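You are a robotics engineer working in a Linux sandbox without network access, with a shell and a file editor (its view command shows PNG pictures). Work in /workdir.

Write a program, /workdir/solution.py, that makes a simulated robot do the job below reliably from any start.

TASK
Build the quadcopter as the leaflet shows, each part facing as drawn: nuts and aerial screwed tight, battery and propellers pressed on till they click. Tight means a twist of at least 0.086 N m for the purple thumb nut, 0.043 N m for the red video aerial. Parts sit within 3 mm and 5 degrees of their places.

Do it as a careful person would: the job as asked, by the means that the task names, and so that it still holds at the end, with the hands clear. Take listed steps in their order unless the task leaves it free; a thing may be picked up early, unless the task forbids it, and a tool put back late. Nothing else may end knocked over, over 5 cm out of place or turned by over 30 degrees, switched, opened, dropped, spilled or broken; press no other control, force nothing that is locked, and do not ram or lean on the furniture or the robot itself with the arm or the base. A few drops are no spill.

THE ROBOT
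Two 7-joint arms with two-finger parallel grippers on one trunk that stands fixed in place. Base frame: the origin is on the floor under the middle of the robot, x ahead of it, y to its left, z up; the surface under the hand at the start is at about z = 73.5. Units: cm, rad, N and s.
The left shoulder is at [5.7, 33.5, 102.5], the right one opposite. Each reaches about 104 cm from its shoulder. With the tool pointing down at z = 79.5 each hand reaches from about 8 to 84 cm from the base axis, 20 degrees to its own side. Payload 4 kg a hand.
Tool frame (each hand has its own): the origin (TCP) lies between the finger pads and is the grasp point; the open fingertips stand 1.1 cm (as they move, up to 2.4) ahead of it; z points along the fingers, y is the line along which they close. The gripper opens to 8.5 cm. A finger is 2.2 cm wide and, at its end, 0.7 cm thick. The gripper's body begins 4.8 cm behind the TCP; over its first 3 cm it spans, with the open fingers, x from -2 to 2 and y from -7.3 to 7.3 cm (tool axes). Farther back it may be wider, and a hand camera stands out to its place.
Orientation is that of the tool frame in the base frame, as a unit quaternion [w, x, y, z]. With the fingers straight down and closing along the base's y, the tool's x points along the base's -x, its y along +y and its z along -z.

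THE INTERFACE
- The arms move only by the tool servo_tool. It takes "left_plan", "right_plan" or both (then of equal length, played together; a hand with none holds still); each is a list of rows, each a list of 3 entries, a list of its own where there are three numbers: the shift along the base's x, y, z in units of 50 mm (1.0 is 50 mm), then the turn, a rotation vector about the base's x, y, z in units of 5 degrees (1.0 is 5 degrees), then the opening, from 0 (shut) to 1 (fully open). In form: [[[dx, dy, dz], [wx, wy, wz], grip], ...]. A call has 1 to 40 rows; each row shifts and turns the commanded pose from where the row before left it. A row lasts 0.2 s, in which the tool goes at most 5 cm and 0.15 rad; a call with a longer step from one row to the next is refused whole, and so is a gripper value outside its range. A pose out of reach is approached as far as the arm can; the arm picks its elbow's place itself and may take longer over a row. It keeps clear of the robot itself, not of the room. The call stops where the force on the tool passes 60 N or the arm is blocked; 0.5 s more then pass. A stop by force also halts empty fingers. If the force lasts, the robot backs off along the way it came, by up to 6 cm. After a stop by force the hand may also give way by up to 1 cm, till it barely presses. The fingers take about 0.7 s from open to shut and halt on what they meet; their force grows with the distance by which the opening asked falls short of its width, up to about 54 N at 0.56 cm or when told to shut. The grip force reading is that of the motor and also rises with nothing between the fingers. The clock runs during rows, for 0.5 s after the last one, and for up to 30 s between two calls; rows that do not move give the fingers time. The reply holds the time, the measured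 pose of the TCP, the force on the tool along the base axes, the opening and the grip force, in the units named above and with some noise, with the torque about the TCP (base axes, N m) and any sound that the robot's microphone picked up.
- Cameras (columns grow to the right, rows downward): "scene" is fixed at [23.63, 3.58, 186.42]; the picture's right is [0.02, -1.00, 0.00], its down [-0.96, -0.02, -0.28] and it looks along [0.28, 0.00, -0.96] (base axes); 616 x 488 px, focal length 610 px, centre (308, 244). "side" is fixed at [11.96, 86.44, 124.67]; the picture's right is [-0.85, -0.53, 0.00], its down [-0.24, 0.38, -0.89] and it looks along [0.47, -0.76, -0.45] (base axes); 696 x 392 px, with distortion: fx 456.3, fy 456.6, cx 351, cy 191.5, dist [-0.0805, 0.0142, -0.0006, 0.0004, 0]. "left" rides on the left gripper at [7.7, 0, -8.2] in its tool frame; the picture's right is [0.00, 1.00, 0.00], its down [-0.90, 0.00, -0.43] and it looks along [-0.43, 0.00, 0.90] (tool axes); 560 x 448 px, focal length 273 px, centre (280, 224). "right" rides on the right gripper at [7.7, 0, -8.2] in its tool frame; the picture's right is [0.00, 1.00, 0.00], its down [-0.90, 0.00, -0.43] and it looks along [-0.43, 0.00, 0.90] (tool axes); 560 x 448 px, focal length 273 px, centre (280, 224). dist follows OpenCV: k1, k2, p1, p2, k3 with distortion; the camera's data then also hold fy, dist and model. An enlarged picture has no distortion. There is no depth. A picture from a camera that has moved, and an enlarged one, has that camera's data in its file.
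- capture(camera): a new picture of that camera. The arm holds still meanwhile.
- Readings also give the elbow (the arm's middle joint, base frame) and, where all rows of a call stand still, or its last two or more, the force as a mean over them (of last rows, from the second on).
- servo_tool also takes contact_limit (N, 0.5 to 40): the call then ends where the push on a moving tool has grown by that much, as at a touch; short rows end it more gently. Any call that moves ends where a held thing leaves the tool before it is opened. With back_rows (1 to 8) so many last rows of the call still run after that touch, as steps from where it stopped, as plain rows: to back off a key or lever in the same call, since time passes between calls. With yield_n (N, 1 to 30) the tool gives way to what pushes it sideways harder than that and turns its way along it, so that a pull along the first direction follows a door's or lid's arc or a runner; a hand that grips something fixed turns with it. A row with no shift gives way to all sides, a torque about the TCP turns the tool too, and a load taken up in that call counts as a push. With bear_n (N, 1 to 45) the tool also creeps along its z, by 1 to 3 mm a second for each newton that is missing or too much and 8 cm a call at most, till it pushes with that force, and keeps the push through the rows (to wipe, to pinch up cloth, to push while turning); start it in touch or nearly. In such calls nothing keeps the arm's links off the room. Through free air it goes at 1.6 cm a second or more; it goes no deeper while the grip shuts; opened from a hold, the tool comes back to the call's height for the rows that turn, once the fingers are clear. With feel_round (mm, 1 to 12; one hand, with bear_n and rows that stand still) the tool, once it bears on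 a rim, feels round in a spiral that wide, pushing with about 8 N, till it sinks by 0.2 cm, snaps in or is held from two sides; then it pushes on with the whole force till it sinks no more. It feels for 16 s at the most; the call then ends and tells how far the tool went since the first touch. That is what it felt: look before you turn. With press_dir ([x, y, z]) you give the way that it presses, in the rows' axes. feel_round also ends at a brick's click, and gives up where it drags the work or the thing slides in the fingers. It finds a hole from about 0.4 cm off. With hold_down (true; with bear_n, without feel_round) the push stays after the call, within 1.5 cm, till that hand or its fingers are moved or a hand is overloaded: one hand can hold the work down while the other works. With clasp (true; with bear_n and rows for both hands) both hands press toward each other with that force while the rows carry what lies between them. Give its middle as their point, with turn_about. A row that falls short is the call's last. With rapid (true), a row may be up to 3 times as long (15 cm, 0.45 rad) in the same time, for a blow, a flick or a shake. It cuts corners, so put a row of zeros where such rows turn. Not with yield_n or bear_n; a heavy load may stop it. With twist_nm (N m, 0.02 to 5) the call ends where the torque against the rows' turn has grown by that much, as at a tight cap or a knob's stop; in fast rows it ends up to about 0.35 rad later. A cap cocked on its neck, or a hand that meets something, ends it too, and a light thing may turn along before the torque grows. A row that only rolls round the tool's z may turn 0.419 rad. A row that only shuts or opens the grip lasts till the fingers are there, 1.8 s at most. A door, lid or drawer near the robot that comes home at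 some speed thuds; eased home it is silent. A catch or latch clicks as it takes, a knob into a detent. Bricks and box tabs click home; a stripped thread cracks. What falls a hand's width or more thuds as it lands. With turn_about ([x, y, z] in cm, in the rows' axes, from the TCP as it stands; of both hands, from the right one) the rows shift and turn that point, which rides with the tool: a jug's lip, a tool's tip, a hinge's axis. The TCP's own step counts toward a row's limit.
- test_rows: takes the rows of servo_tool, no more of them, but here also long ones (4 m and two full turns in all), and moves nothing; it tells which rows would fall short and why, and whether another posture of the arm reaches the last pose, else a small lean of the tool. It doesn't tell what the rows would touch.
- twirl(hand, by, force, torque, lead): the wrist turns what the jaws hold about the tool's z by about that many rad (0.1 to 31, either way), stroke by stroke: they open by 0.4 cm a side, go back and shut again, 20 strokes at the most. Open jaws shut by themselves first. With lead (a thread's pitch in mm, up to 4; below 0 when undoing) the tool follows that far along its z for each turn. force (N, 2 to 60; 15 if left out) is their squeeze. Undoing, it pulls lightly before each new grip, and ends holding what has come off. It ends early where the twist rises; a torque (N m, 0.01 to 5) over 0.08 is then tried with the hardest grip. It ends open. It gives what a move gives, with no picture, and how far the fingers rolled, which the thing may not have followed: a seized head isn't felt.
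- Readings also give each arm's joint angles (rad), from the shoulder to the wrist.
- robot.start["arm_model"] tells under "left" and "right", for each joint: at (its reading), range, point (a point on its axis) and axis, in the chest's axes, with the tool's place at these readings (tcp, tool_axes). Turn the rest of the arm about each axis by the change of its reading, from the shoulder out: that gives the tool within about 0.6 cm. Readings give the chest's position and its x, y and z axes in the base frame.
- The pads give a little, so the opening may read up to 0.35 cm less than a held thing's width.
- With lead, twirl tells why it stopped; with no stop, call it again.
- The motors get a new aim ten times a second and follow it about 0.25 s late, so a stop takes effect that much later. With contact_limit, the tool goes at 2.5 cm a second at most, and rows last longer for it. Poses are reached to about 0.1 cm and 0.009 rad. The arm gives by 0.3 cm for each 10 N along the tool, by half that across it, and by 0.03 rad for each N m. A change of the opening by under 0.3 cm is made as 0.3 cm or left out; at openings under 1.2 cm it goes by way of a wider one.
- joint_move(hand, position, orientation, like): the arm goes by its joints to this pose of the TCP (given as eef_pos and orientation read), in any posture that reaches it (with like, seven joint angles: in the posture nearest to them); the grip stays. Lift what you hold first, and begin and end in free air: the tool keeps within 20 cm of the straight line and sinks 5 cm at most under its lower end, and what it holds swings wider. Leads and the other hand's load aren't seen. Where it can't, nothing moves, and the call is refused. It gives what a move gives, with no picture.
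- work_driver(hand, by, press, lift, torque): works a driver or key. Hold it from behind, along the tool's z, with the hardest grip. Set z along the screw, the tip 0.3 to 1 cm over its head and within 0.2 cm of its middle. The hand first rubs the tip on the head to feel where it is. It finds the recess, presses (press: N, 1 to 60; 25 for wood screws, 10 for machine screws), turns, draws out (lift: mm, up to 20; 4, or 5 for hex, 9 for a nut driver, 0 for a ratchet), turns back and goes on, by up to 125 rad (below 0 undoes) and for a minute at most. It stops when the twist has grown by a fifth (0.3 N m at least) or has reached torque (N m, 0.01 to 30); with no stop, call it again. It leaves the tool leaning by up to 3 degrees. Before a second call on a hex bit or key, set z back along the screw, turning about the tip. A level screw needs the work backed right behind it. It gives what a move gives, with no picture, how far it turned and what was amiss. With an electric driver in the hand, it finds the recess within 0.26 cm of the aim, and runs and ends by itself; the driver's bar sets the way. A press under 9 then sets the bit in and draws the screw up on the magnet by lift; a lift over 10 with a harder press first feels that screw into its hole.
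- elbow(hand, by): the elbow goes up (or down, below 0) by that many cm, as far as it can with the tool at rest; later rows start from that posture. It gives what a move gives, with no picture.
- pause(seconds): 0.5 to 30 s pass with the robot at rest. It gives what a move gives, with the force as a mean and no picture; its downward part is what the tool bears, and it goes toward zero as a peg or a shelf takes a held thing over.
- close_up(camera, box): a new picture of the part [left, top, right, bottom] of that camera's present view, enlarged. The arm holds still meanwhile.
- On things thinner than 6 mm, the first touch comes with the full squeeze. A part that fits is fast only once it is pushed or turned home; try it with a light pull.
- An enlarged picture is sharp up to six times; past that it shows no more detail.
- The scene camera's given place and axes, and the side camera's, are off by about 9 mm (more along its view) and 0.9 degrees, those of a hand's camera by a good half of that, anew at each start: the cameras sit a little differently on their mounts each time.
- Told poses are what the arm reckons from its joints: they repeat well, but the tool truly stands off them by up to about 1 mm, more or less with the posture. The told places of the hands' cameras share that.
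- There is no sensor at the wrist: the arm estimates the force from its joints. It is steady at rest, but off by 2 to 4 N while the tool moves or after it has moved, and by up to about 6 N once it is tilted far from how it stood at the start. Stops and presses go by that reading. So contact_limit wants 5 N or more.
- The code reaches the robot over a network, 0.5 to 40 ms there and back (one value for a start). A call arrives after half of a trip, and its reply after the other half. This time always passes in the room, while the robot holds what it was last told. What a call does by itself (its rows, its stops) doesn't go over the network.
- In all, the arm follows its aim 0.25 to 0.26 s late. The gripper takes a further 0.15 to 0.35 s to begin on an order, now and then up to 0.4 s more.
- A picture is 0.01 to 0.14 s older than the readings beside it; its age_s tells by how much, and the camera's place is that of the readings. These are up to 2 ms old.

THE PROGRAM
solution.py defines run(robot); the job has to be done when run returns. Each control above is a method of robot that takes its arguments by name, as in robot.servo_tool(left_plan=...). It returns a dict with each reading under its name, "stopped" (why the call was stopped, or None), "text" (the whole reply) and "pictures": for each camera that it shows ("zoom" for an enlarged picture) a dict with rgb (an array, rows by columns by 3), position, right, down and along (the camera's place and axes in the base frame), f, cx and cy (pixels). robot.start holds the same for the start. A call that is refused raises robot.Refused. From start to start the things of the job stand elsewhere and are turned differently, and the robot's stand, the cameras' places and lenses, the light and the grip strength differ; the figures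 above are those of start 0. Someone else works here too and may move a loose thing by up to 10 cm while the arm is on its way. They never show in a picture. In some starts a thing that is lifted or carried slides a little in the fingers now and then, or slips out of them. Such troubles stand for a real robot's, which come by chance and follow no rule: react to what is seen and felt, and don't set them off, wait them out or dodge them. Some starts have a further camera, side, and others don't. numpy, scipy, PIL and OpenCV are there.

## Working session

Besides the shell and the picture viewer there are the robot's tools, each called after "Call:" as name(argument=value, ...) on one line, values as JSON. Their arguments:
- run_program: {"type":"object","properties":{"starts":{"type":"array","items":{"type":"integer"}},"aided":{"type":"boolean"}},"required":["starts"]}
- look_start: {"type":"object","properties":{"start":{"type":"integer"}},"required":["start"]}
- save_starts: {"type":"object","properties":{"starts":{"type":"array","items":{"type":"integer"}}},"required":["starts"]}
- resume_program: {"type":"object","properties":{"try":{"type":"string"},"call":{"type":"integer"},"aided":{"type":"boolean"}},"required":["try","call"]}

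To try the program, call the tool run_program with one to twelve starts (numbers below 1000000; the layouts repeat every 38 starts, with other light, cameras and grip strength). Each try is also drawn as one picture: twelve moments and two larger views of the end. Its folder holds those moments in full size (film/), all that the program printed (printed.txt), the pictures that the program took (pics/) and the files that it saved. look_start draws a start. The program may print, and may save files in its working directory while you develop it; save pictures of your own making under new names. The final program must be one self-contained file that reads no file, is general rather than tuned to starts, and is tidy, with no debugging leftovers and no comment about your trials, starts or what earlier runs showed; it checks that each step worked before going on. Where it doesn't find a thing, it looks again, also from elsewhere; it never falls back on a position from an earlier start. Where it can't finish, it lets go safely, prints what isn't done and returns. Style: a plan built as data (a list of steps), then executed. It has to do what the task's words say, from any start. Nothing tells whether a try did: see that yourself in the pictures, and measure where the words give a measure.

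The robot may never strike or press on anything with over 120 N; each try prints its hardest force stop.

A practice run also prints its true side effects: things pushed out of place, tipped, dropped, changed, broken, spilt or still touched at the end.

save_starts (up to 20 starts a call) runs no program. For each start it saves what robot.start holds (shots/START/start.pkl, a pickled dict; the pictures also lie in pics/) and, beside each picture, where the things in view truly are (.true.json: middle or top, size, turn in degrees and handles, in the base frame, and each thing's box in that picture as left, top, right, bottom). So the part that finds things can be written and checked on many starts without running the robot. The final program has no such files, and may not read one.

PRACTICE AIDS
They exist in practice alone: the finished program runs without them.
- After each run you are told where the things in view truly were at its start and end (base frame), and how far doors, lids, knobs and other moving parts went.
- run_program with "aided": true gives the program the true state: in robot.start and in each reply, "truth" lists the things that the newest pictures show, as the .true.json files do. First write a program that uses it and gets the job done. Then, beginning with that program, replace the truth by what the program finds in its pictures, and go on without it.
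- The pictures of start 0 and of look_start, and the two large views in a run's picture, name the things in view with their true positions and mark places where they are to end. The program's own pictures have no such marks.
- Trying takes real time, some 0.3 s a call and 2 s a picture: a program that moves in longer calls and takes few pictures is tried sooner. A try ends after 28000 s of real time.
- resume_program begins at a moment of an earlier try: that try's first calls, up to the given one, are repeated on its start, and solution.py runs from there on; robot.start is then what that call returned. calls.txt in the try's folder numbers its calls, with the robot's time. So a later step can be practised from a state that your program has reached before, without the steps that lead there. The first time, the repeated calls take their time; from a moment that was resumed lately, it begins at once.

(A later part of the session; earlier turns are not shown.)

```bash
cd /workdir; ls; ls dev; wc -l src/*.py
```

```text
__pycache__
bak
dev
pics
runs
shots
solution.py
src
start0
ba.py
ba0.pkl
bench.py
bench_cases.pkl
build.sh
dbg.py
ed.py
leaf1.png
leaf2.png
lg.sh
lib.py
lib0.py
lib1.py
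m.png
m1.png
m2.png
montage.py
ortho.py
pmodels.py
quick.py
show.py
show1.py
slides.py
snap.sh
st.py
t1.py
t2.py
t3.py
t4.py
views0.pkl
x1.py
x2.py
x_collect.py
    82 src/a_geom.py
   141 src/b_solid.py
   139 src/c_parts.py
   206 src/d_fit.py
   176 src/e_find.py
   118 src/e_stray.py
   212 src/f_hand.py
   135 src/g_kinds.py
   124 src/h_bench.py
   241 src/i_choose.py
    63 src/j_move.py
   184 src/k_look.py
   152 src/l_handle.py
   196 src/m_build.py
    33 src/z_run.py
  2202 total
```

```bash
cd /workdir; cat src/a_geom.py src/b_solid.py src/c_parts.py
```

```text
from contextlib import suppress
from dataclasses import dataclass, replace
from functools import cached_property, lru_cache, partial
from itertools import islice, product

import cv2
import numpy as np
from scipy import ndimage
from scipy.optimize import least_squares
from scipy.spatial import cKDTree
from scipy.spatial.transform import Rotation

# ----------------------------------------------------------------------------
# Geometry. Lengths are in cm, angles in degrees, poses are 4 x 4 matrices.
# ----------------------------------------------------------------------------

UP = np.array([0.0, 0.0, 1.0])


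def pose(rotation=None, place=(0, 0, 0)):
    result = np.eye(4)
    if rotation is not None:
        result[:3, :3] = rotation
    result[:3, 3] = place
    return result


def shift(x=0.0, y=0.0, z=0.0):
    return pose(None, (x, y, z))


def turn(axis, degrees):
    return pose(Rotation.from_euler(axis, degrees, degrees=True).as_matrix())


def flat(x, y, yaw=0.0, z=0.0):
    return shift(x, y, z) @ turn("z", yaw)


def inverse(T):
    return pose(T[:3, :3].T, -T[:3, :3].T @ T[:3, 3])


def apply(T, points):
    return np.asarray(points, float) @ T[:3, :3].T + T[:3, 3]


def from_step(step):
    """The pose for a shift and a rotation vector (rad), six numbers."""
    return pose(Rotation.from_rotvec(step[3:]).as_matrix(), step[:3])


def to_step(T):
    return np.r_[T[:3, 3], Rotation.from_matrix(T[:3, :3]).as_rotvec()]


def about(point, T):
    """The same motion, but about a point instead of the origin."""
    return shift(*point) @ T @ shift(*np.negative(point))


def yaw_of(T):
    return np.degrees(np.arctan2(T[1, 0], T[0, 0]))


def tilt_of(T):
    return np.degrees(np.arccos(np.clip(T[2, 2], -1, 1)))


def wrap(degrees, period=360.0):
    return (degrees + period / 2) % period - period / 2


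def unit(v):
    v = np.asarray(v, float)
    return v / np.maximum(np.linalg.norm(v, axis=-1, keepdims=True), 1e-12)


def heading(degrees):
    return np.array([np.cos(np.radians(degrees)), np.sin(np.radians(degrees)), 0.0])


# ----------------------------------------------------------------------------
# Shapes: every thing is a list of painted convex solids.
# ----------------------------------------------------------------------------

PAINTS = {
    "mat": (100, 140, 112), "black": (28, 28, 32), "white": (205, 205, 205),
    "grey": (160, 160, 168), "steel": (130, 135, 132), "red": (185, 55, 50),
    "orange": (215, 120, 55), "yellow": (225, 190, 45), "brass": (160, 130, 50),
    "blue": (45, 90, 175), "purple": (110, 60, 160), "unsure": (0, 0, 0),
}
PAINT_NAMES = list(PAINTS)
PAINT_RGB = np.array(list(PAINTS.values()), float)
MAT, STEEL, UNSURE = (PAINT_NAMES.index(name) for name in ("mat", "steel", "unsure"))


class Solid:
    """A convex solid, given as a stack of anticlockwise rings of corners."""

    def __init__(self, rings, paint):
        self.rings = np.asarray(rings, float)
        self.paint = paint

    def moved(self, T):
        return Solid(apply(T, self.rings), self.paint)


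def prism(outline, z0, z1, paint):
    return Solid([[(x, y, z) for x, y in outline] for z in (z0, z1)], paint)


def oblong(x0, x1, y0, y1, radius=0.0, steps=3):
    """The outline of a rectangle with rounded corners."""
    corners = [(x1 - radius, y1 - radius), (x0 + radius, y1 - radius),
               (x0 + radius, y0 + radius), (x1 - radius, y0 + radius)]
    angles = np.linspace(0, 90, steps + 1) if radius else [0]
    return [np.add(corner, radius * heading(90 * k + a)[:2])
            for k, corner in enumerate(corners) for a in angles]


def block(x0, x1, half_width, z0, z1, paint, radius=0.0, y=0.0):
    return prism(oblong(x0, x1, y - half_width, y + half_width, radius), z0, z1, paint)


def lathe(x, y, profile, paint, sides=20):
    """A solid of revolution; the profile lists (radius, height) from below."""
    rim = np.array([heading(360 * k / sides) for k in range(sides)])
    return Solid([rim * radius + (x, y, z) for radius, z in profile], paint)


def spot(x, y, radius, z, paint="black"):
    return lathe(x, y, [(radius, z), (radius, z + 0.004)], paint, 16)


def around(solids, angles):
    return [solid.moved(turn("z", angle)) for angle in angles for solid in solids]


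class Shape:
    """The solids of one thing, packed for casting rays and listing edges."""

    def __init__(self, solids):
        self.solids = solids
        self.paints = np.array([PAINT_NAMES.index(solid.paint) for solid in solids])
        self.points = np.concatenate([solid.rings.reshape(-1, 3) for solid in solids])
        planes, edges, self.faces, self.corners = [], [], [], []
        point, face = 0, 0
        for number, solid in enumerate(solids):
            rings = solid.rings
            k, n = rings.shape[:2]
            after = np.roll(rings, -1, 1)
            caps = np.cross(rings[[0, -1]], after[[0, -1]]).sum(1) * [[-1], [1]]
            sides = np.cross(after[1:] - rings[:-1], rings[1:] - after[:-1])
            normals = unit(np.concatenate([caps[:1], sides.reshape(-1, 3), caps[1:]]))
            planes.append(np.c_[normals, (rings.reshape(-1, 3) @ normals.T).max(0)])
            corner = point + np.arange(k * n).reshape(k, n)
            side = face + 1 + np.arange((k - 1) * n).reshape(k - 1, n)
            band = np.vstack([np.full(n, face), side, np.full(n, side.max() + 1)])
            for columns in ((corner, np.roll(corner, -1, 1), band[:-1], band[1:]),
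                            (corner[:-1], corner[1:], np.roll(side, 1, 1), side)):
                edges.append(np.stack([*columns, np.full_like(columns[0], number)], -1).reshape(-1, 5))
            self.faces.append(slice(face, face + len(normals)))
            self.corners.append(slice(point, point + k * n))
            point, face = point + k * n, face + len(normals)
        self.planes, self.edges = np.concatenate(planes), np.concatenate(edges)
        self.middles = np.array([self.points[span].mean(0) for span in self.corners])
        self.radii = np.array([np.linalg.norm(self.points[span] - middle, axis=1).max()
                               for span, middle in zip(self.corners, self.middles)])
        self.middle = (self.points.min(0) + self.points.max(0)) / 2
        self.radius = np.linalg.norm(self.points - self.middle, axis=1).max()

    def cast(self, eye, rays):
        """Distance, paint and surface normal where each unit ray first meets the shape."""
        reach = np.full(len(rays), np.inf)
        paint = np.full(len(rays), MAT)
        normal = np.zeros((len(rays), 3))
        offsets = self.middles - eye
        near = (offsets ** 2).sum(1)[:, None] - (offsets @ rays.T) ** 2 < self.radii[:, None] ** 2
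        for number in np.flatnonzero(near.any(1)):
            which = np.flatnonzero(near[number])
            planes = self.planes[self.faces[number]]
            slope = rays[which] @ planes[:, :3].T + 1e-12
            cross = (planes[:, 3] - planes[:, :3] @ eye) / slope
            entries = np.where(slope < 0, cross, -np.inf)
            entry, leave = entries.max(1), np.where(slope > 0, cross, np.inf).min(1)
            hit = (entry < leave) & (entry > 0) & (entry < reach[which])
            reach[which[hit]] = entry[hit]
            paint[which[hit]] = self.paints[number]
            normal[which[hit]] = planes[entries[hit].argmax(1), :3]
        return reach, paint, normal

    def surface(self, spacing):
        """Points spread over the outside."""
        ends = self.points[self.edges[:, :2]]
        counts = np.ceil(np.linalg.norm(ends[:, 1] - ends[:, 0], axis=1) / spacing).astype(int) + 1
        points = [np.linspace(a, b, count) for (a, b), count in zip(ends, counts)]
        across = np.arange(-self.radius, self.radius, spacing)
        grid = np.stack(np.meshgrid(across, across, [0.0]), -1).reshape(-1, 3)
        for axis, sign in product(range(3), (1, -1)):
            eye = self.middle + 300 * sign * np.roll(UP, axis)
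            rays = unit(self.middle + np.roll(grid, axis, 1) - eye)
            reach = self.cast(eye, rays)[0]
            points.append((eye + rays * np.minimum(reach, 1e3)[:, None])[np.isfinite(reach)])
        points = np.concatenate(points)
        return points[np.unique(np.rint(points / (0.6 * spacing)), axis=0, return_index=True)[1]]

    def gap(self, points, within=3.0):
        """How near the points come to the shape (a low estimate); below 0 if one is inside."""
        nearest = within
        for faces, corners in zip(self.faces, self.corners):
            box = self.points[corners]
            close = points[((points > box.min(0) - nearest) & (points < box.max(0) + nearest)).all(1)]
            if len(close):
                nearest = min(nearest, (close @ self.planes[faces, :3].T - self.planes[faces, 3]).max(1).min())
        return nearest


def apart(shape, A, B):
    """How far a shape's points lie apart, at most, between two poses."""
    return np.linalg.norm(apply(A, shape.points) - apply(B, shape.points), axis=1).max()


# ----------------------------------------------------------------------------
# The parts. Each has x toward the drone's nose, z up and z = 0 at its foot.
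# ----------------------------------------------------------------------------

CORNERS = (45, 135, 225, 315)
POST, STUD, PIN, MOTOR = 2.157, 4.8, 6.4, 7.7
DECK, ROOF, BELL = 0.8, 3.8, 4.12


def plate(tab_end, z0, z1):
    body = [(8.0, 1.4), (7.3, 2.1), (-7.0, 2.1), (-7.7, 1.4), (-7.7, -1.4), (-7.0, -2.1), (7.3, -2.1), (8.0, -1.4)]
    return [prism(body, z0, z1, "black"), block(-2.6, 2.6, 3.3, z0, z1, "black"),
            *around([block(3, tab_end, 1.1, z0, z1, "black")], CORNERS)]


def peg(x, radius, z0, z1, paint, cone=0.3):
    return lathe(x, 0, [(radius, z0), (radius, z1 - cone), (0.45 * radius, z1)], paint, 12)


def rails(x, half_length, z0, z1, angles):
    """Orange walls whose inner face, at x, is bevelled along the top."""
    rings = [[(a, b, z) for a, b in oblong(x + bevel, x + 0.32, -half_length, half_length)]
             for z, bevel in ((z0, 0), (z1 - 0.17, 0), (z1, 0.17))]
    return around([Solid(rings, "orange")], angles)


def bottom_plate():
    seat = rails(1.03, 1.55, DECK, 1.6, (0, 180)) + rails(1.23, 1.33, DECK, 1.6, (90, 270))
    pegs = [peg(STUD, 0.2, DECK, 5.38, "steel"), peg(PIN, 0.19, DECK, 1.6, "steel"), peg(POST, 0.14, DECK, 3.4, "brass")]
    return plate(7.1, 0.5, DECK) + around(pegs, CORNERS) + [wall.moved(shift(6.4)) for wall in seat]


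def top_plate():
    return [*plate(5.7, 0, 0.28), *around([spot(STUD, 0, 0.24, 0.28, "unsure")], CORNERS),
            *rails(3.64, 1.2, 0.28, 0.97, (0, 180)), *rails(1.79, 1.6, 0.28, 1.28, (90, 270)),
            *[block(-3.2, -2.4, 0.26, 0.28, 0.29, "brass", y=y) for y in (-0.6, 0.6)],
            lathe(0, 0, [(0.56, 0.28), (0.56, 0.48)], "brass", 6).moved(flat(-6.4, 0, 30)),
            peg(-6.4, 0.3, 0.48, 1.19, "brass", 0.2)]


def board(paint):
    return [block(-1.95, 1.95, 1.95, 0.72, 0.89, paint, 0.2),
            *around([spot(POST, 0, 0.18, 0.89), lathe(POST, 0, [(0.41, 0), (0.41, 0.72)], "steel", 12)], CORNERS),
            *[block(-1, 1, 0.25, z0, z1, paint, y=y) for y in (-1.7, 1.7)
              for z0, z1, paint in ((0.89, 1.11, "white"), (0.4, 0.72, "unsure"))]]


def driver_board():
    fins = [block(-1.06, 1.06, 0.095, 0.89, 1.13, "steel", y=0.362 * k) for k in range(-3, 4)]
    capacitor = lathe(0, 0, [(0.49, 1.95), (0.49, 3.6)], "yellow").moved(shift(z=0.66) @ turn("y", -90))
    return [*board("blue"), *fins, capacitor]


def controller():
    arrow = [block(-0.91, 0, 0.31, 1.15, 1.16, "white"), prism([(0, -0.81), (0.96, 0), (0, 0.81)], 1.15, 1.16, "white")]
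    return [*board("purple"), block(-1.08, 1.08, 1.08, 0.89, 1.15, "black"), *arrow]


def drone_camera():
    lens = lathe(0, 0, [(0.685, 1.0), (0.685, 2.1), (0.585, 2.2)], "black")
    return [block(-1, 1, 1.2, 0, 2.45, "white", 0.22), lens.moved(shift(z=1.6) @ turn("y", 90))]


def motor_arm(paint):
    """The origin lies under the stud's hole, and x points toward the motor."""
    windings = around([block(0.61, 1.0, 0.195, BELL, BELL + 0.01, "orange")], range(0, 360, 60))
    motor = [lathe(0, 0, [(1.13, 0), (1.6, 1.61), (1.6, 2.21)], paint),
             lathe(0, 0, [(1.35, 2.21), (1.35, 2.64)], "black"),
             lathe(0, 0, [(1.4, 2.64), (1.4, 3.74), (1.16, BELL)], "steel"),
             spot(0, 0, 1.16, BELL, "white"), peg(0, 0.255, BELL, 4.95, "steel"), *windings]
    return [block(-0.805, 0.805, 0.805, DECK, ROOF, paint, 0.22), spot(0, 0, 0.226, ROOF),
            block(0, 2.41, 0.805, DECK, 2.2, paint, 0.22), spot(PIN - STUD, 0, 0.226, 2.2),
            block(2.2, 6.7, 0.7, 0.99, 2.14, paint), block(2.2, 6.5, 0.267, 2.14, 2.31, "black"),
            *[block(x - 0.4, x + 0.4, 0.71, 1.26, 1.86, "black") for x in (3.3, 4.5, 5.7)],
            lathe(3.2, 0, [(0.5, 0), (0.5, 0.99)], paint, 12), *[solid.moved(shift(MOTOR)) for solid in motor]]


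def thumb_nut():
    return [lathe(0, 0, [(0.77, 0), (0.77, 1.79)], "purple", 24), spot(0, 0, 0.23, 1.79), spot(0, 0, 0.23, -0.004)]


def aerial():
    return [lathe(0, 0, [(0.555, 0), (0.655, 0.1), (0.655, 1.6)], "brass"),
            lathe(0, 0, [(0.615, 1.6), (0.3, 2.17)], "black"), lathe(0, 0, [(0.3, 2.17), (0.3, 5.0)], "black"),
            lathe(0, 0, [(0.43, 5.0), (0.895, 5.3), (0.895, 6.81), (0.59, 7.21)], "red")]


def battery():
    return [block(-2.7, 3.61, 1.755, 0, 2.97, "grey", 0.3), block(-3.61, -2.325, 1.76, 0, 2.975, "red", 0.3),
            block(-1.775, 3.26, 1.305, 2.97, 2.98, "white")]


def propeller(paint, hand):
    """The blades lean one way or the other, as hand is 1 or -1."""
    stations = [(0.6, 0.345, 0.21), (1.7, 0.58, 0.27), (2.9, 0.74, 0.26),
                (4.2, 0.68, 0.195), (5.6, 0.45, 0.1), (6.33, 0.12, 0.02)]
    rings = [[(x, side * half, 0.35 + side * hand * rise + skin) for side, skin in
              ((1, -0.03), (1, 0.03), (-1, 0.03), (-1, -0.03))] for x, half, rise in stations]
    blade = [Solid(rings[k:k + 2], paint) for k in range(5)]
    hub = lathe(0, 0, [(0.71, 0), (0.71, 1.62), (0.53, 1.95), (0.22, 2.2)], paint)
    return [hub, *around(blade, (0, 120, 240))]


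def stand():
    return [block(-2, 2, 2, 0, 0.79, "steel", 0.4), block(-1.95, 1.95, 1.95, 0.79, 0.8, "grey", 0.35),
            peg(0, 0.28, 0.8, 1.5, "steel")]


def leaflet():
    """The origin lies at the middle of its foot, and it leans toward x."""
    return [block(0, 30.7, 21.5, -0.3, 0, "white").moved(shift(z=0.15) @ turn("y", -60))]


def fingertip(width):
    """How far the fingertips stand ahead of the TCP at this opening."""
    return 2.4 - 5.715 * (1 - np.sqrt(1 - (width / 11.43 - 0.103) ** 2))


def gripper(width, margin=0.0):
    """The hand's outer form in the tool frame."""
    tip, half = fingertip(width), width / 2

    def taper(*sections):
        return Solid([[(x, y, z) for x, y in oblong(x0 - margin, x1 + margin, y0 - margin, y1 + margin)]
                      for z, x0, x1, y0, y1 in sections], "unsure")

    finger = [taper((tip - 3.8, -1.1, 1.1, half, half + 0.75), (tip + margin, -1.1, 1.1, half, half + 0.75)),
              taper((tip - 3.8, -0.8, 0.8, half + 0.5, half + 1.6), (tip - 0.5, -0.8, 0.8, half + 0.5, half + 1.4)),
              taper((-7.8, -2, 2, 0.3, 5.8 + 0.35 * half), (tip - 5.4, -2, 2, 0.75 * half, half + 3.3),
                    (tip - 3.8, -1.6, 1.6, half, half + 1.8))]
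    return [*around(finger, (0, 180)), taper((-7.8, -2, 2, -4, 4), (-4.8, -2, 2, -4, 4))]


def wrist():
    """What lies behind the hand, in the tool frame: the wrist and its cameras."""
    return [lathe(0, 0, [(4.8, -36), (4.8, -7.8)], "unsure", 8), block(3, 10.8, 1.8, -12.3, -7.3, "unsure"),
            block(-6.5, 0, 2.5, -12, -6.5, "unsure"), block(0, 8.5, 4.8, -21, -15, "unsure")]
```

```bash
cd /workdir; cat src/d_fit.py src/e_find.py
```

```text
# ----------------------------------------------------------------------------
# Measuring: the edges of a shape are fitted to the edges in a picture.
# ----------------------------------------------------------------------------

# Colour contrast is judged mostly by hue, since glare and shade change brightness.
CONTRAST = np.array([[0.13, 0.13, 0.13], [-0.5, 1.0, -0.5], [0.7, 0.0, -0.7]])
# The light on the two sides of an edge: either may lie in shade.
LIGHTINGS = [(1, 1), (1, 0.4), (0.4, 1)]


class View:
    """A picture with the pose of its camera (x right, y down, z along)."""

    def __init__(self, picture, correction=np.eye(4)):
        axes = np.column_stack([picture[key] for key in ("right", "down", "along")])
        self.told = pose(Rotation.from_matrix(axes).as_matrix(), picture["position"])
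        self.camera = self.told @ correction
        self.rgb = picture["rgb"]
        self.f = picture["f"]
        self.centre = np.array([picture["cx"], picture["cy"]]) - 0.5
        self.size = np.array(self.rgb.shape[1::-1])
        self.blurred = {}

    @property
    def eye(self):
        return self.camera[:3, 3]

    def project(self, points):
        local = apply(inverse(self.camera), points)
        return self.centre + self.f * local[..., :2] / np.maximum(local[..., 2:], 0.5)

    def rays(self, pixels):
        local = (np.asarray(pixels, float) - self.centre) / self.f
        return unit(np.concatenate([local, np.ones_like(local[..., :1])], -1)) @ self.camera[:3, :3].T

    def on_level(self, pixels, z):
        rays = self.rays(pixels)
        return self.eye + rays * (z - self.eye[2]) / np.minimum(rays[..., 2:], -0.05)

    def inside(self, pixels, margin=0):
        return ((pixels >= margin) & (pixels < self.size - 1 - margin)).all(-1)

    def colours(self, pixels, blur):
        blur = max(0.5, round(2 * blur) / 2)
        if blur not in self.blurred:
            self.blurred[blur] = cv2.GaussianBlur(np.float32(self.rgb @ CONTRAST.T), (0, 0), blur)
        return cv2.remap(self.blurred[blur], np.float32(pixels), None, cv2.INTER_LINEAR,
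                         borderMode=cv2.BORDER_REPLICATE)

    def expect(self, scene, pixels):
        """Distance, paint and colour to be expected at the pixels; a scene lists (shape, pose)."""
        rays = self.rays(pixels)
        reach, paint = np.full(len(rays), np.inf), np.full(len(rays), MAT)
        facing_up = np.ones(len(rays))
        for shape, T in scene:
            r, p, normal = shape.cast(apply(inverse(T), self.eye), rays @ T[:3, :3])
            nearer = r < reach
            reach[nearer], paint[nearer] = r[nearer], p[nearer]
            facing_up[nearer] = normal[nearer] @ T[2, :3]
        shade = 0.6 + 0.4 * np.clip(facing_up, -0.4, 1)
        return reach, paint, (PAINT_RGB[paint] * shade[:, None]) @ CONTRAST.T


class Outline:
    """Points on those edges of a shape that should show in a view."""

    def __init__(self, view, shape, T, others=(), count=700):
        eye = apply(inverse(T), view.eye)
        facing = shape.planes[:, :3] @ eye > shape.planes[:, 3]
        first, second = shape.edges[:, 2], shape.edges[:, 3]
        bend = (shape.planes[first, :3] * shape.planes[second, :3]).sum(1)
        edges = shape.edges[(facing[first] != facing[second]) | (facing[first] & (bend < 0.5))]
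        ends = view.project(apply(T, shape.points[edges[:, :2]]))
        lengths = np.linalg.norm(ends[:, 1] - ends[:, 0], axis=1)
        marks = np.r_[0, np.cumsum(lengths)]
        along = np.arange(0.5, marks[-1], max(2.0, min(8.0, marks[-1] / (3 * count))))
        which = np.searchsorted(marks, along) - 1
        share = ((along - marks[which]) / lengths[which])[:, None]
        corners = edges[which, :2]
        points = shape.points[corners[:, 0]] * (1 - share) + shape.points[corners[:, 1]] * share
        normals = unit(ends[which, 1] - ends[which, 0])[:, ::-1] * [1, -1]
        pixels = view.project(apply(T, points))
        keep = view.inside(pixels, 4)
        points, normals, pixels = points[keep], normals[keep], pixels[keep]

        distance = np.linalg.norm(points - eye, axis=1)
        aside = normals * (0.02 * view.f / distance)[:, None]
        reach, paint, colour = (a.reshape(2, len(points), *a.shape[1:]) for a in view.expect(
            [(shape, T), *others], np.concatenate([pixels - aside, pixels + aside])))
        changes = np.stack([after * colour[1] - before * colour[0] for before, after in LIGHTINGS], -1)
        mirrors_mat = (paint == STEEL).any(0) & (paint == MAT).any(0)
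        keep = ((reach.min(0) > distance - 0.35) & (paint != UNSURE).all(0) & ~mirrors_mat
                & (np.linalg.norm(changes[..., 0], axis=1) > 12))
        self.points, self.normals = points[keep], normals[keep]
        self.changes = changes[keep] / np.linalg.norm(changes[keep], axis=1, keepdims=True)

    def __len__(self):
        return len(self.points)


class Matches:
    """For each outline point, the edges of the right colours that lie across it."""

    def __init__(self, view, outline, T, span):
        self.view, self.points, self.normals = view, outline.points, outline.normals
        placed = apply(T, outline.points)
        self.pixels = view.project(placed)
        self.scale = view.f / np.linalg.norm(placed - view.eye, axis=1)
        stride = max(0.5, span * np.median(self.scale) / 14)
        self.offsets = np.arange(-15, 16) * stride
        across = self.pixels[:, None] + self.normals[:, None] * self.offsets[:, None]
        sideways = self.normals[:, None, ::-1] * [1, -1] * max(1.0, stride)
        profile = sum(view.colours(across + k * sideways, 0.6 * stride) for k in (-1, 0, 1)) / 3
        slope = (profile[:, 2:] - profile[:, :-2]) * max(1.0, 1 / stride)
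        agreeing = (slope @ outline.changes).max(2)
        strength = np.linalg.norm(slope, axis=2)
        self.evidence = np.maximum(agreeing, 0) ** 2 / (strength ** 2 + 8.0 ** 2)
        before, here, after = agreeing[:, :-2], agreeing[:, 1:-1], agreeing[:, 2:]
        peaks = (here > before) & (here >= after) & view.inside(across[:, 2:-2], 1)
        bulge = np.where(peaks, before - 2 * here + after, -1)
        self.places = self.offsets[2:-2] + stride * 0.5 * (before - after) / bulge * peaks
        self.weights = self.evidence[:, 1:-1] * peaks

    def best_slide(self):
        """The shift in the picture (pixels) that lays the outline best on the edges."""
        steps = np.arange(-12, 13)
        slides = np.stack(np.meshgrid(steps, steps), -1).reshape(-1, 2)
        slides = slides[np.linalg.norm(slides, axis=1) <= 12]
        columns = np.rint(slides @ self.normals.T).astype(int) + 14
        votes = self.evidence[np.arange(len(self.normals)), columns].mean(1)
        return slides[votes.argmax()] * (self.offsets[1] - self.offsets[0])

    def misfit(self, T, tolerance, slide=(0, 0)):
        """Gap (cm) from each point to its likeliest edge, and the trust in it."""
        moved = ((self.view.project(apply(T, self.points)) - self.pixels) * self.normals).sum(1)
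        gaps = (self.places - moved[:, None]) / self.scale[:, None]
        expected = (self.normals @ slide / self.scale)[:, None]
        likelihood = self.weights * np.exp(-0.5 * ((gaps - expected) / tolerance) ** 2)
        rows, best = np.arange(len(gaps)), likelihood.argmax(1)
        return gaps[rows, best], likelihood[rows, best]

    def equations(self, T, pivot):
        """How a small shift, and turn about the pivot, moves each point across its edge."""
        placed = apply(T, self.points)
        camera = self.view.camera
        local = apply(inverse(camera), placed)
        lean = (self.normals * local[:, :2]).sum(1) / local[:, 2]
        across = np.c_[self.normals, -lean] * (self.view.f / local[:, 2] / self.scale)[:, None]
        across = across @ camera[:3, :3].T
        return np.c_[across, np.cross(placed - pivot, across)]


class Fit:
    """A measured pose, and the share of its outline that lies on edges."""

    def __init__(self, T, score=0.0, seen=0):
        self.pose, self.score, self.seen = T, score, seen


def fit(views, shape, guess, others, slack, span, frame=np.eye(4)):
    """Fit a shape to the views, starting within span of the truth.

    The slack tells how far the pose may stray from the guess: along the frame's
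    axes (cm), then about them (degrees).
    """
    axes = np.kron(np.eye(2), frame[:3, :3])
    stiffness = axes / np.r_[slack[:3], np.radians(slack[3:])] ** 2 @ axes.T
    coarseness = max(np.linalg.norm(apply(guess, shape.middle) - view.eye) / view.f for view in views)
    finest = max(0.02, 0.9 * coarseness)
    T, first = guess, True
    while True:
        tolerance = max(finest, span / 4)
        outlines = [(view, Outline(view, shape, T, others)) for view in views]
        found = [Matches(view, outline, T, 4 * tolerance) for view, outline in outlines if len(outline) > 10]
        if not found:
            return Fit(guess)
        slides = [m.best_slide() if first else np.zeros(2) for m in found]
        for narrowing in (0.7, 0.85, 0.7, 0.6, 0.5):
            pivot = apply(T, shape.middle)
            rows = np.concatenate([m.equations(T, pivot) for m in found])
            gaps, trust = np.concatenate([m.misfit(T, max(0.8 * finest, narrowing * tolerance), slide)
                                          for m, slide in zip(found, slides)], 1)
            slides = [np.zeros(2)] * len(found)
            weights = trust / (trust + 0.15) / (2.5 * tolerance) ** 2 * min(1.0, 400 / len(gaps))
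            strayed = np.r_[pivot - apply(guess, shape.middle), to_step(T @ inverse(guess))[3:]]
            information = rows.T @ (rows * weights[:, None])
            step = np.linalg.solve(information + stiffness, rows.T @ (weights * gaps) - stiffness @ strayed)
            T = about(pivot, from_step(step)) @ T
        if span <= 2 * finest:
            break
        span, first = span / 2, False
    trust = np.concatenate([m.misfit(T, 1.5 * finest)[1] for m in found])
    return Fit(T, float(np.mean(trust > 0.2)), len(trust))


def best_fit(view, shape, guesses, others, slack, span, frame=np.eye(4), enough=0.68):
    """The best fit from several guesses, which are tried only till one is good enough."""
    best = Fit(guesses[0])
    for guess in guesses:
        found = fit([view], shape, guess, others, slack, span, frame)
        best = found if found.score > best.score else best
        if best.score >= enough:
            break
    return best


# ----------------------------------------------------------------------------
# Finding: pictures are laid onto a map of the table, where patterns are sought.
# ----------------------------------------------------------------------------

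TABLE = 73.5
CELL = 0.3
LEVELS = np.arange(0, 5.1, 0.5)
TONES = ["mat", "black", "white", "red", "orange", "yellow", "blue", "purple"]
TONE_OF_PAINT = np.array([TONES.index(name) if name in TONES else
                          {"grey": 2, "steel": 2, "brass": 5, "unsure": -1}[name] for name in PAINT_NAMES])
TELLING = np.array([0, 1, 1, 3, 3, 3, 3, 3])
# Rows: the tone seen. Columns: the tone it speaks for, then 1. Glare turns dark paints white.
SPEAKS_FOR = np.float32(np.c_[np.eye(8), np.ones(8)])
SPEAKS_FOR[2, [1, 6, 7]] = 0.5, 0.2, 0.2
SPEAKS_FOR_BEYOND = np.float32(np.c_[np.full(8, 0.7), np.diag([0, 0.3, 0.3, 1, 0.3, 0.3, 1, 1])[:, 1:], np.ones(8)])
UNSEEN = np.array([0.6] + [0.2] * 7)
HUE_ENDS = [(13, "red"), (33, "orange"), (75, "yellow"), (190, "mat"), (243, "blue"), (325, "purple"), (361, "red")]


def tones_of(view):
    """Each pixel's tone, with the mat serving as the white balance."""
    rgb = cv2.GaussianBlur(np.float32(view.rgb), (0, 0), 0.8)
    red, green, blue = rgb.transpose(2, 0, 1)
    mat = (green > 1.15 * red) & (green > 1.05 * blue) & (green > 50)
    if mat.mean() > 0.02:
        rgb *= np.float32(PAINT_RGB[MAT] / np.median(rgb[mat], 0))
    hue, saturation, value = cv2.cvtColor(rgb, cv2.COLOR_RGB2HSV).transpose(2, 0, 1)
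    ends, names = zip(*HUE_ENDS)
    tones = np.array([TONES.index(name) for name in names], np.uint8)[np.searchsorted(ends, hue)]
    plain = saturation * value < np.where(tones == 0, 0.13 * value + 2, 0.17 * value + 13)
    tones[plain] = np.where(value[plain] < 80, TONES.index("black"), TONES.index("white"))
    return tones


def pixels_of(view):
    return np.stack(np.meshgrid(*map(np.arange, view.size)), -1)


def filled(shape, corners):
    """A mask of the convex hull of corners given as (column, row)."""
    hull = cv2.convexHull(np.ascontiguousarray(np.rint(np.clip(corners, -2e4, 2e4)), np.int32))
    return cv2.fillConvexPoly(np.zeros(shape, np.uint8), hull, 1) > 0


def inland(table, points):
    """How far points lie inside the table's outline."""
    inward = unit(table.mean(0) - (table + np.roll(table, 1, 0)) / 2)
    return (np.asarray(points)[..., :2] @ inward.T - (table * inward).sum(1)).min(-1)


class Chart:
    """For each level over the table, cell and tone: how far the views speak for that tone.

    What lies beyond the table's edge counts little, and what lies within the
    corners of a screen not at all.
    """
    LOW, HIGH = np.array([15.0, -78.0]), np.array([115.0, 78.0])

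    def __init__(self, views, table=None, screen=None):
        self.size = np.ceil((self.HIGH - self.LOW) / CELL).astype(int)
        self.places = self.LOW + CELL * np.stack(np.meshgrid(*map(np.arange, self.size), indexing="ij"), -1)
        votes = np.zeros((len(LEVELS), *self.size, len(TONES) + 1), np.float32)
        for view in views:
            pixels, tones = pixels_of(view), tones_of(view)
            marks = SPEAKS_FOR[tones]
            if table is not None:
                beyond = inland(table, view.on_level(pixels, TABLE)) < 0.3
                marks[beyond] = SPEAKS_FOR_BEYOND[tones[beyond]]
            downward = -view.rays(pixels)[..., 2]
            trust = np.clip((1 - downward) / 0.09, 0.1, 1) * (downward > 0.4)
            if screen is not None:
                trust[filled(tones.shape, view.project(screen))] = 0
            marks = cv2.GaussianBlur(marks * np.float32(trust[..., None]), (0, 0), 0.3 * CELL * view.f / (view.eye[2] - TABLE))
            lens = np.array([[view.f, 0, view.centre[0]], [0, view.f, view.centre[1]], [0, 0, 1]])
            for k, level in enumerate(LEVELS):
                ground = np.column_stack([(0, CELL, 0), (CELL, 0, 0), np.r_[self.LOW, TABLE + level] - view.eye])
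                votes[k] += cv2.warpPerspective(marks, lens @ view.camera[:3, :3].T @ ground, tuple(self.size[::-1]),
                                                flags=cv2.INTER_NEAREST | cv2.WARP_INVERSE_MAP)
        self.seen = votes[..., -1] > 0.05
        self.shares = votes[..., :-1] / np.maximum(votes[..., -1:], 0.05)
        self.shares[~self.seen] = UNSEEN

    def cells(self, places):
        cells = np.rint((np.asarray(places)[..., :2] - self.LOW) / CELL).astype(int)
        return tuple(np.clip(cells[..., k], 0, self.size[k] - 1) for k in (0, 1))

    def tabletop(self):
        """The corners of the largest stretch of mat."""
        mat = cv2.morphologyEx(np.uint8(self.seen[0] & (self.shares[0, ..., 0] > 0.5)), cv2.MORPH_OPEN, np.ones((5, 5)))
        outline = max(cv2.findContours(mat, cv2.RETR_EXTERNAL, cv2.CHAIN_APPROX_SIMPLE)[0], key=cv2.contourArea)
        return self.LOW + CELL * cv2.boxPoints(cv2.minAreaRect(outline))[:, ::-1]

    def covered(self, points, margin):
        marks = np.ones(self.size, bool)
        marks[self.cells(points)] = False
        return ndimage.distance_transform_edt(marks, CELL) <= margin

    def matches(self, pattern, taken, count):
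        """The best places for a pattern outside the taken cells, as (score, pose), the best first."""
        seeds = np.argwhere(~taken & (self.shares[pattern.levels[0], ..., pattern.tones[0]] > 0.35))
        seeds = seeds[::1 + len(seeds) // 4000]
        shares, strides = self.shares.ravel(), np.array(self.shares.strides) // self.shares.itemsize
        around_it = pattern.tones == 0
        best, best_yaw = np.zeros(len(seeds)), np.zeros(len(seeds))
        for yaw in pattern.yaws:
            offsets = np.rint(apply(turn("z", yaw), pattern.points - pattern.points[0])[:, :2] / CELL).astype(int)
            index = (seeds @ strides[1:3])[:, None] + offsets @ strides[1:3] + pattern.tones
            found = shares.take(index + pattern.levels * strides[0], mode="clip")
            found[:, around_it] = np.maximum(found[:, around_it], shares.take(index[:, around_it], mode="clip"))
            score = np.exp(np.log(found @ pattern.groups + 0.01) @ pattern.weights)
            best_yaw = np.where(score > best, yaw, best_yaw)
            best = np.maximum(best, score)
        lever = (pattern.middle - pattern.points[0])[:2] @ [1, 1j]
        middles = self.places[tuple(seeds.T)] @ [1, 1j] + lever * np.exp(1j * np.radians(best_yaw))
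        results = []
        while len(results) < count and best.max(initial=0) > 0.3:
            k = best.argmax()
            T = flat(*self.places[tuple(seeds[k])], best_yaw[k], TABLE) @ shift(*-pattern.points[0, :2])
            results.append((best[k], T @ pattern.rest))
            other_way = abs(wrap(best_yaw - best_yaw[k], pattern.period)) > 65
            best = best * ((abs(middles - middles[k]) > 3) | other_way)
        return results


class Pattern:
    """How a shape at rest looks from above: points with their tones, and mat around them."""

    def __init__(self, shape, rest, period):
        self.rest, self.period, self.middle = rest, period, apply(rest, shape.points).mean(0)
        corners = apply(rest, shape.points)[:, :2]
        step = 0.1 if shape.radius < 10 else 0.3
        axes = [np.arange(low - 1.2, high + 1.2, step) for low, high in zip(corners.min(0), corners.max(0))]
        grid = np.stack(np.meshgrid(*axes, [0.0], indexing="ij"), -1)[:, :, 0]
        eye = np.array([0, 0, 500.0])
        reach, paint, _ = shape.cast(apply(inverse(rest), eye), unit(grid - eye).reshape(-1, 3) @ rest[:3, :3])
        reach, tones = reach.reshape(grid.shape[:2]), TONE_OF_PAINT[paint].reshape(grid.shape[:2])
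        gap, nearest = ndimage.distance_transform_edt(np.isinf(reach), step, return_indices=True)
        heights = (np.linalg.norm(grid - eye, axis=-1) - reach)[tuple(nearest)]
        tones[(heights > LEVELS[-1]) | ((gap > 0) & (abs(gap - 0.6) > 0.15))] = -1

        areas = np.bincount(tones[tones >= 0], minlength=len(TONES)) * step ** 2
        telling = areas ** 0.3 * TELLING
        shown = [tone for tone in np.argsort(-telling) if areas[tone] > 1.1]
        cells = []
        for tone in shown:
            depth = ndimage.distance_transform_edt(tones == tone, step)
            inner = np.argwhere(depth >= np.clip(0.7 * depth.max(), step, 0.3))
            picks = np.linspace(0, len(inner) - 1, int(np.clip(2 * areas[tone], 12, 45))).astype(int)
            cells += [np.unravel_index(depth.argmax(), depth.shape), *inner[picks]]
        cells = tuple(np.transpose(cells))
        self.points, self.tones = grid[cells], tones[cells]
        self.levels = np.rint(heights[cells] / LEVELS[1]).astype(int)
        member = self.tones[:, None] == shown
        self.groups = np.float32(member / member.sum(0))
        self.weights = areas[shown] ** 0.3 / (areas[shown] ** 0.3).sum()
        extent = max(3, np.linalg.norm(self.points - self.points[0], axis=1).max())
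        self.yaws = np.linspace(0, period, int(np.ceil(np.radians(period) * extent / 0.8)), endpoint=False)


def likeness(view, shape, T, others=()):
    """How well the tones in a view agree with a shape in this pose, each tone counting alike."""
    corners = view.project(apply(T, shape.points))
    low, high = np.clip(corners.min(0), 0, view.size - 1), np.clip(corners.max(0), 0, view.size - 1)
    pixels = np.stack(np.meshgrid(*np.linspace(low, high, 45).T), -1).reshape(-1, 2)
    reach, paint, _ = view.expect([(shape, T)], pixels)
    expected = np.where(reach < view.expect(others, pixels)[0], TONE_OF_PAINT[paint], -1)
    expected[paint == STEEL] = -1
    columns, rows = np.rint(pixels).astype(int).T
    seen = tones_of(view)[rows, columns]
    agreement = SPEAKS_FOR[seen, expected]
    counts = np.bincount(expected[expected >= 0], minlength=len(TONES))
    sums = np.bincount(expected[expected >= 0], agreement[expected >= 0], len(TONES))
    weights = np.sqrt(counts)
    return float((sums / np.maximum(counts, 1)) @ weights / max(weights.sum(), 1))
```

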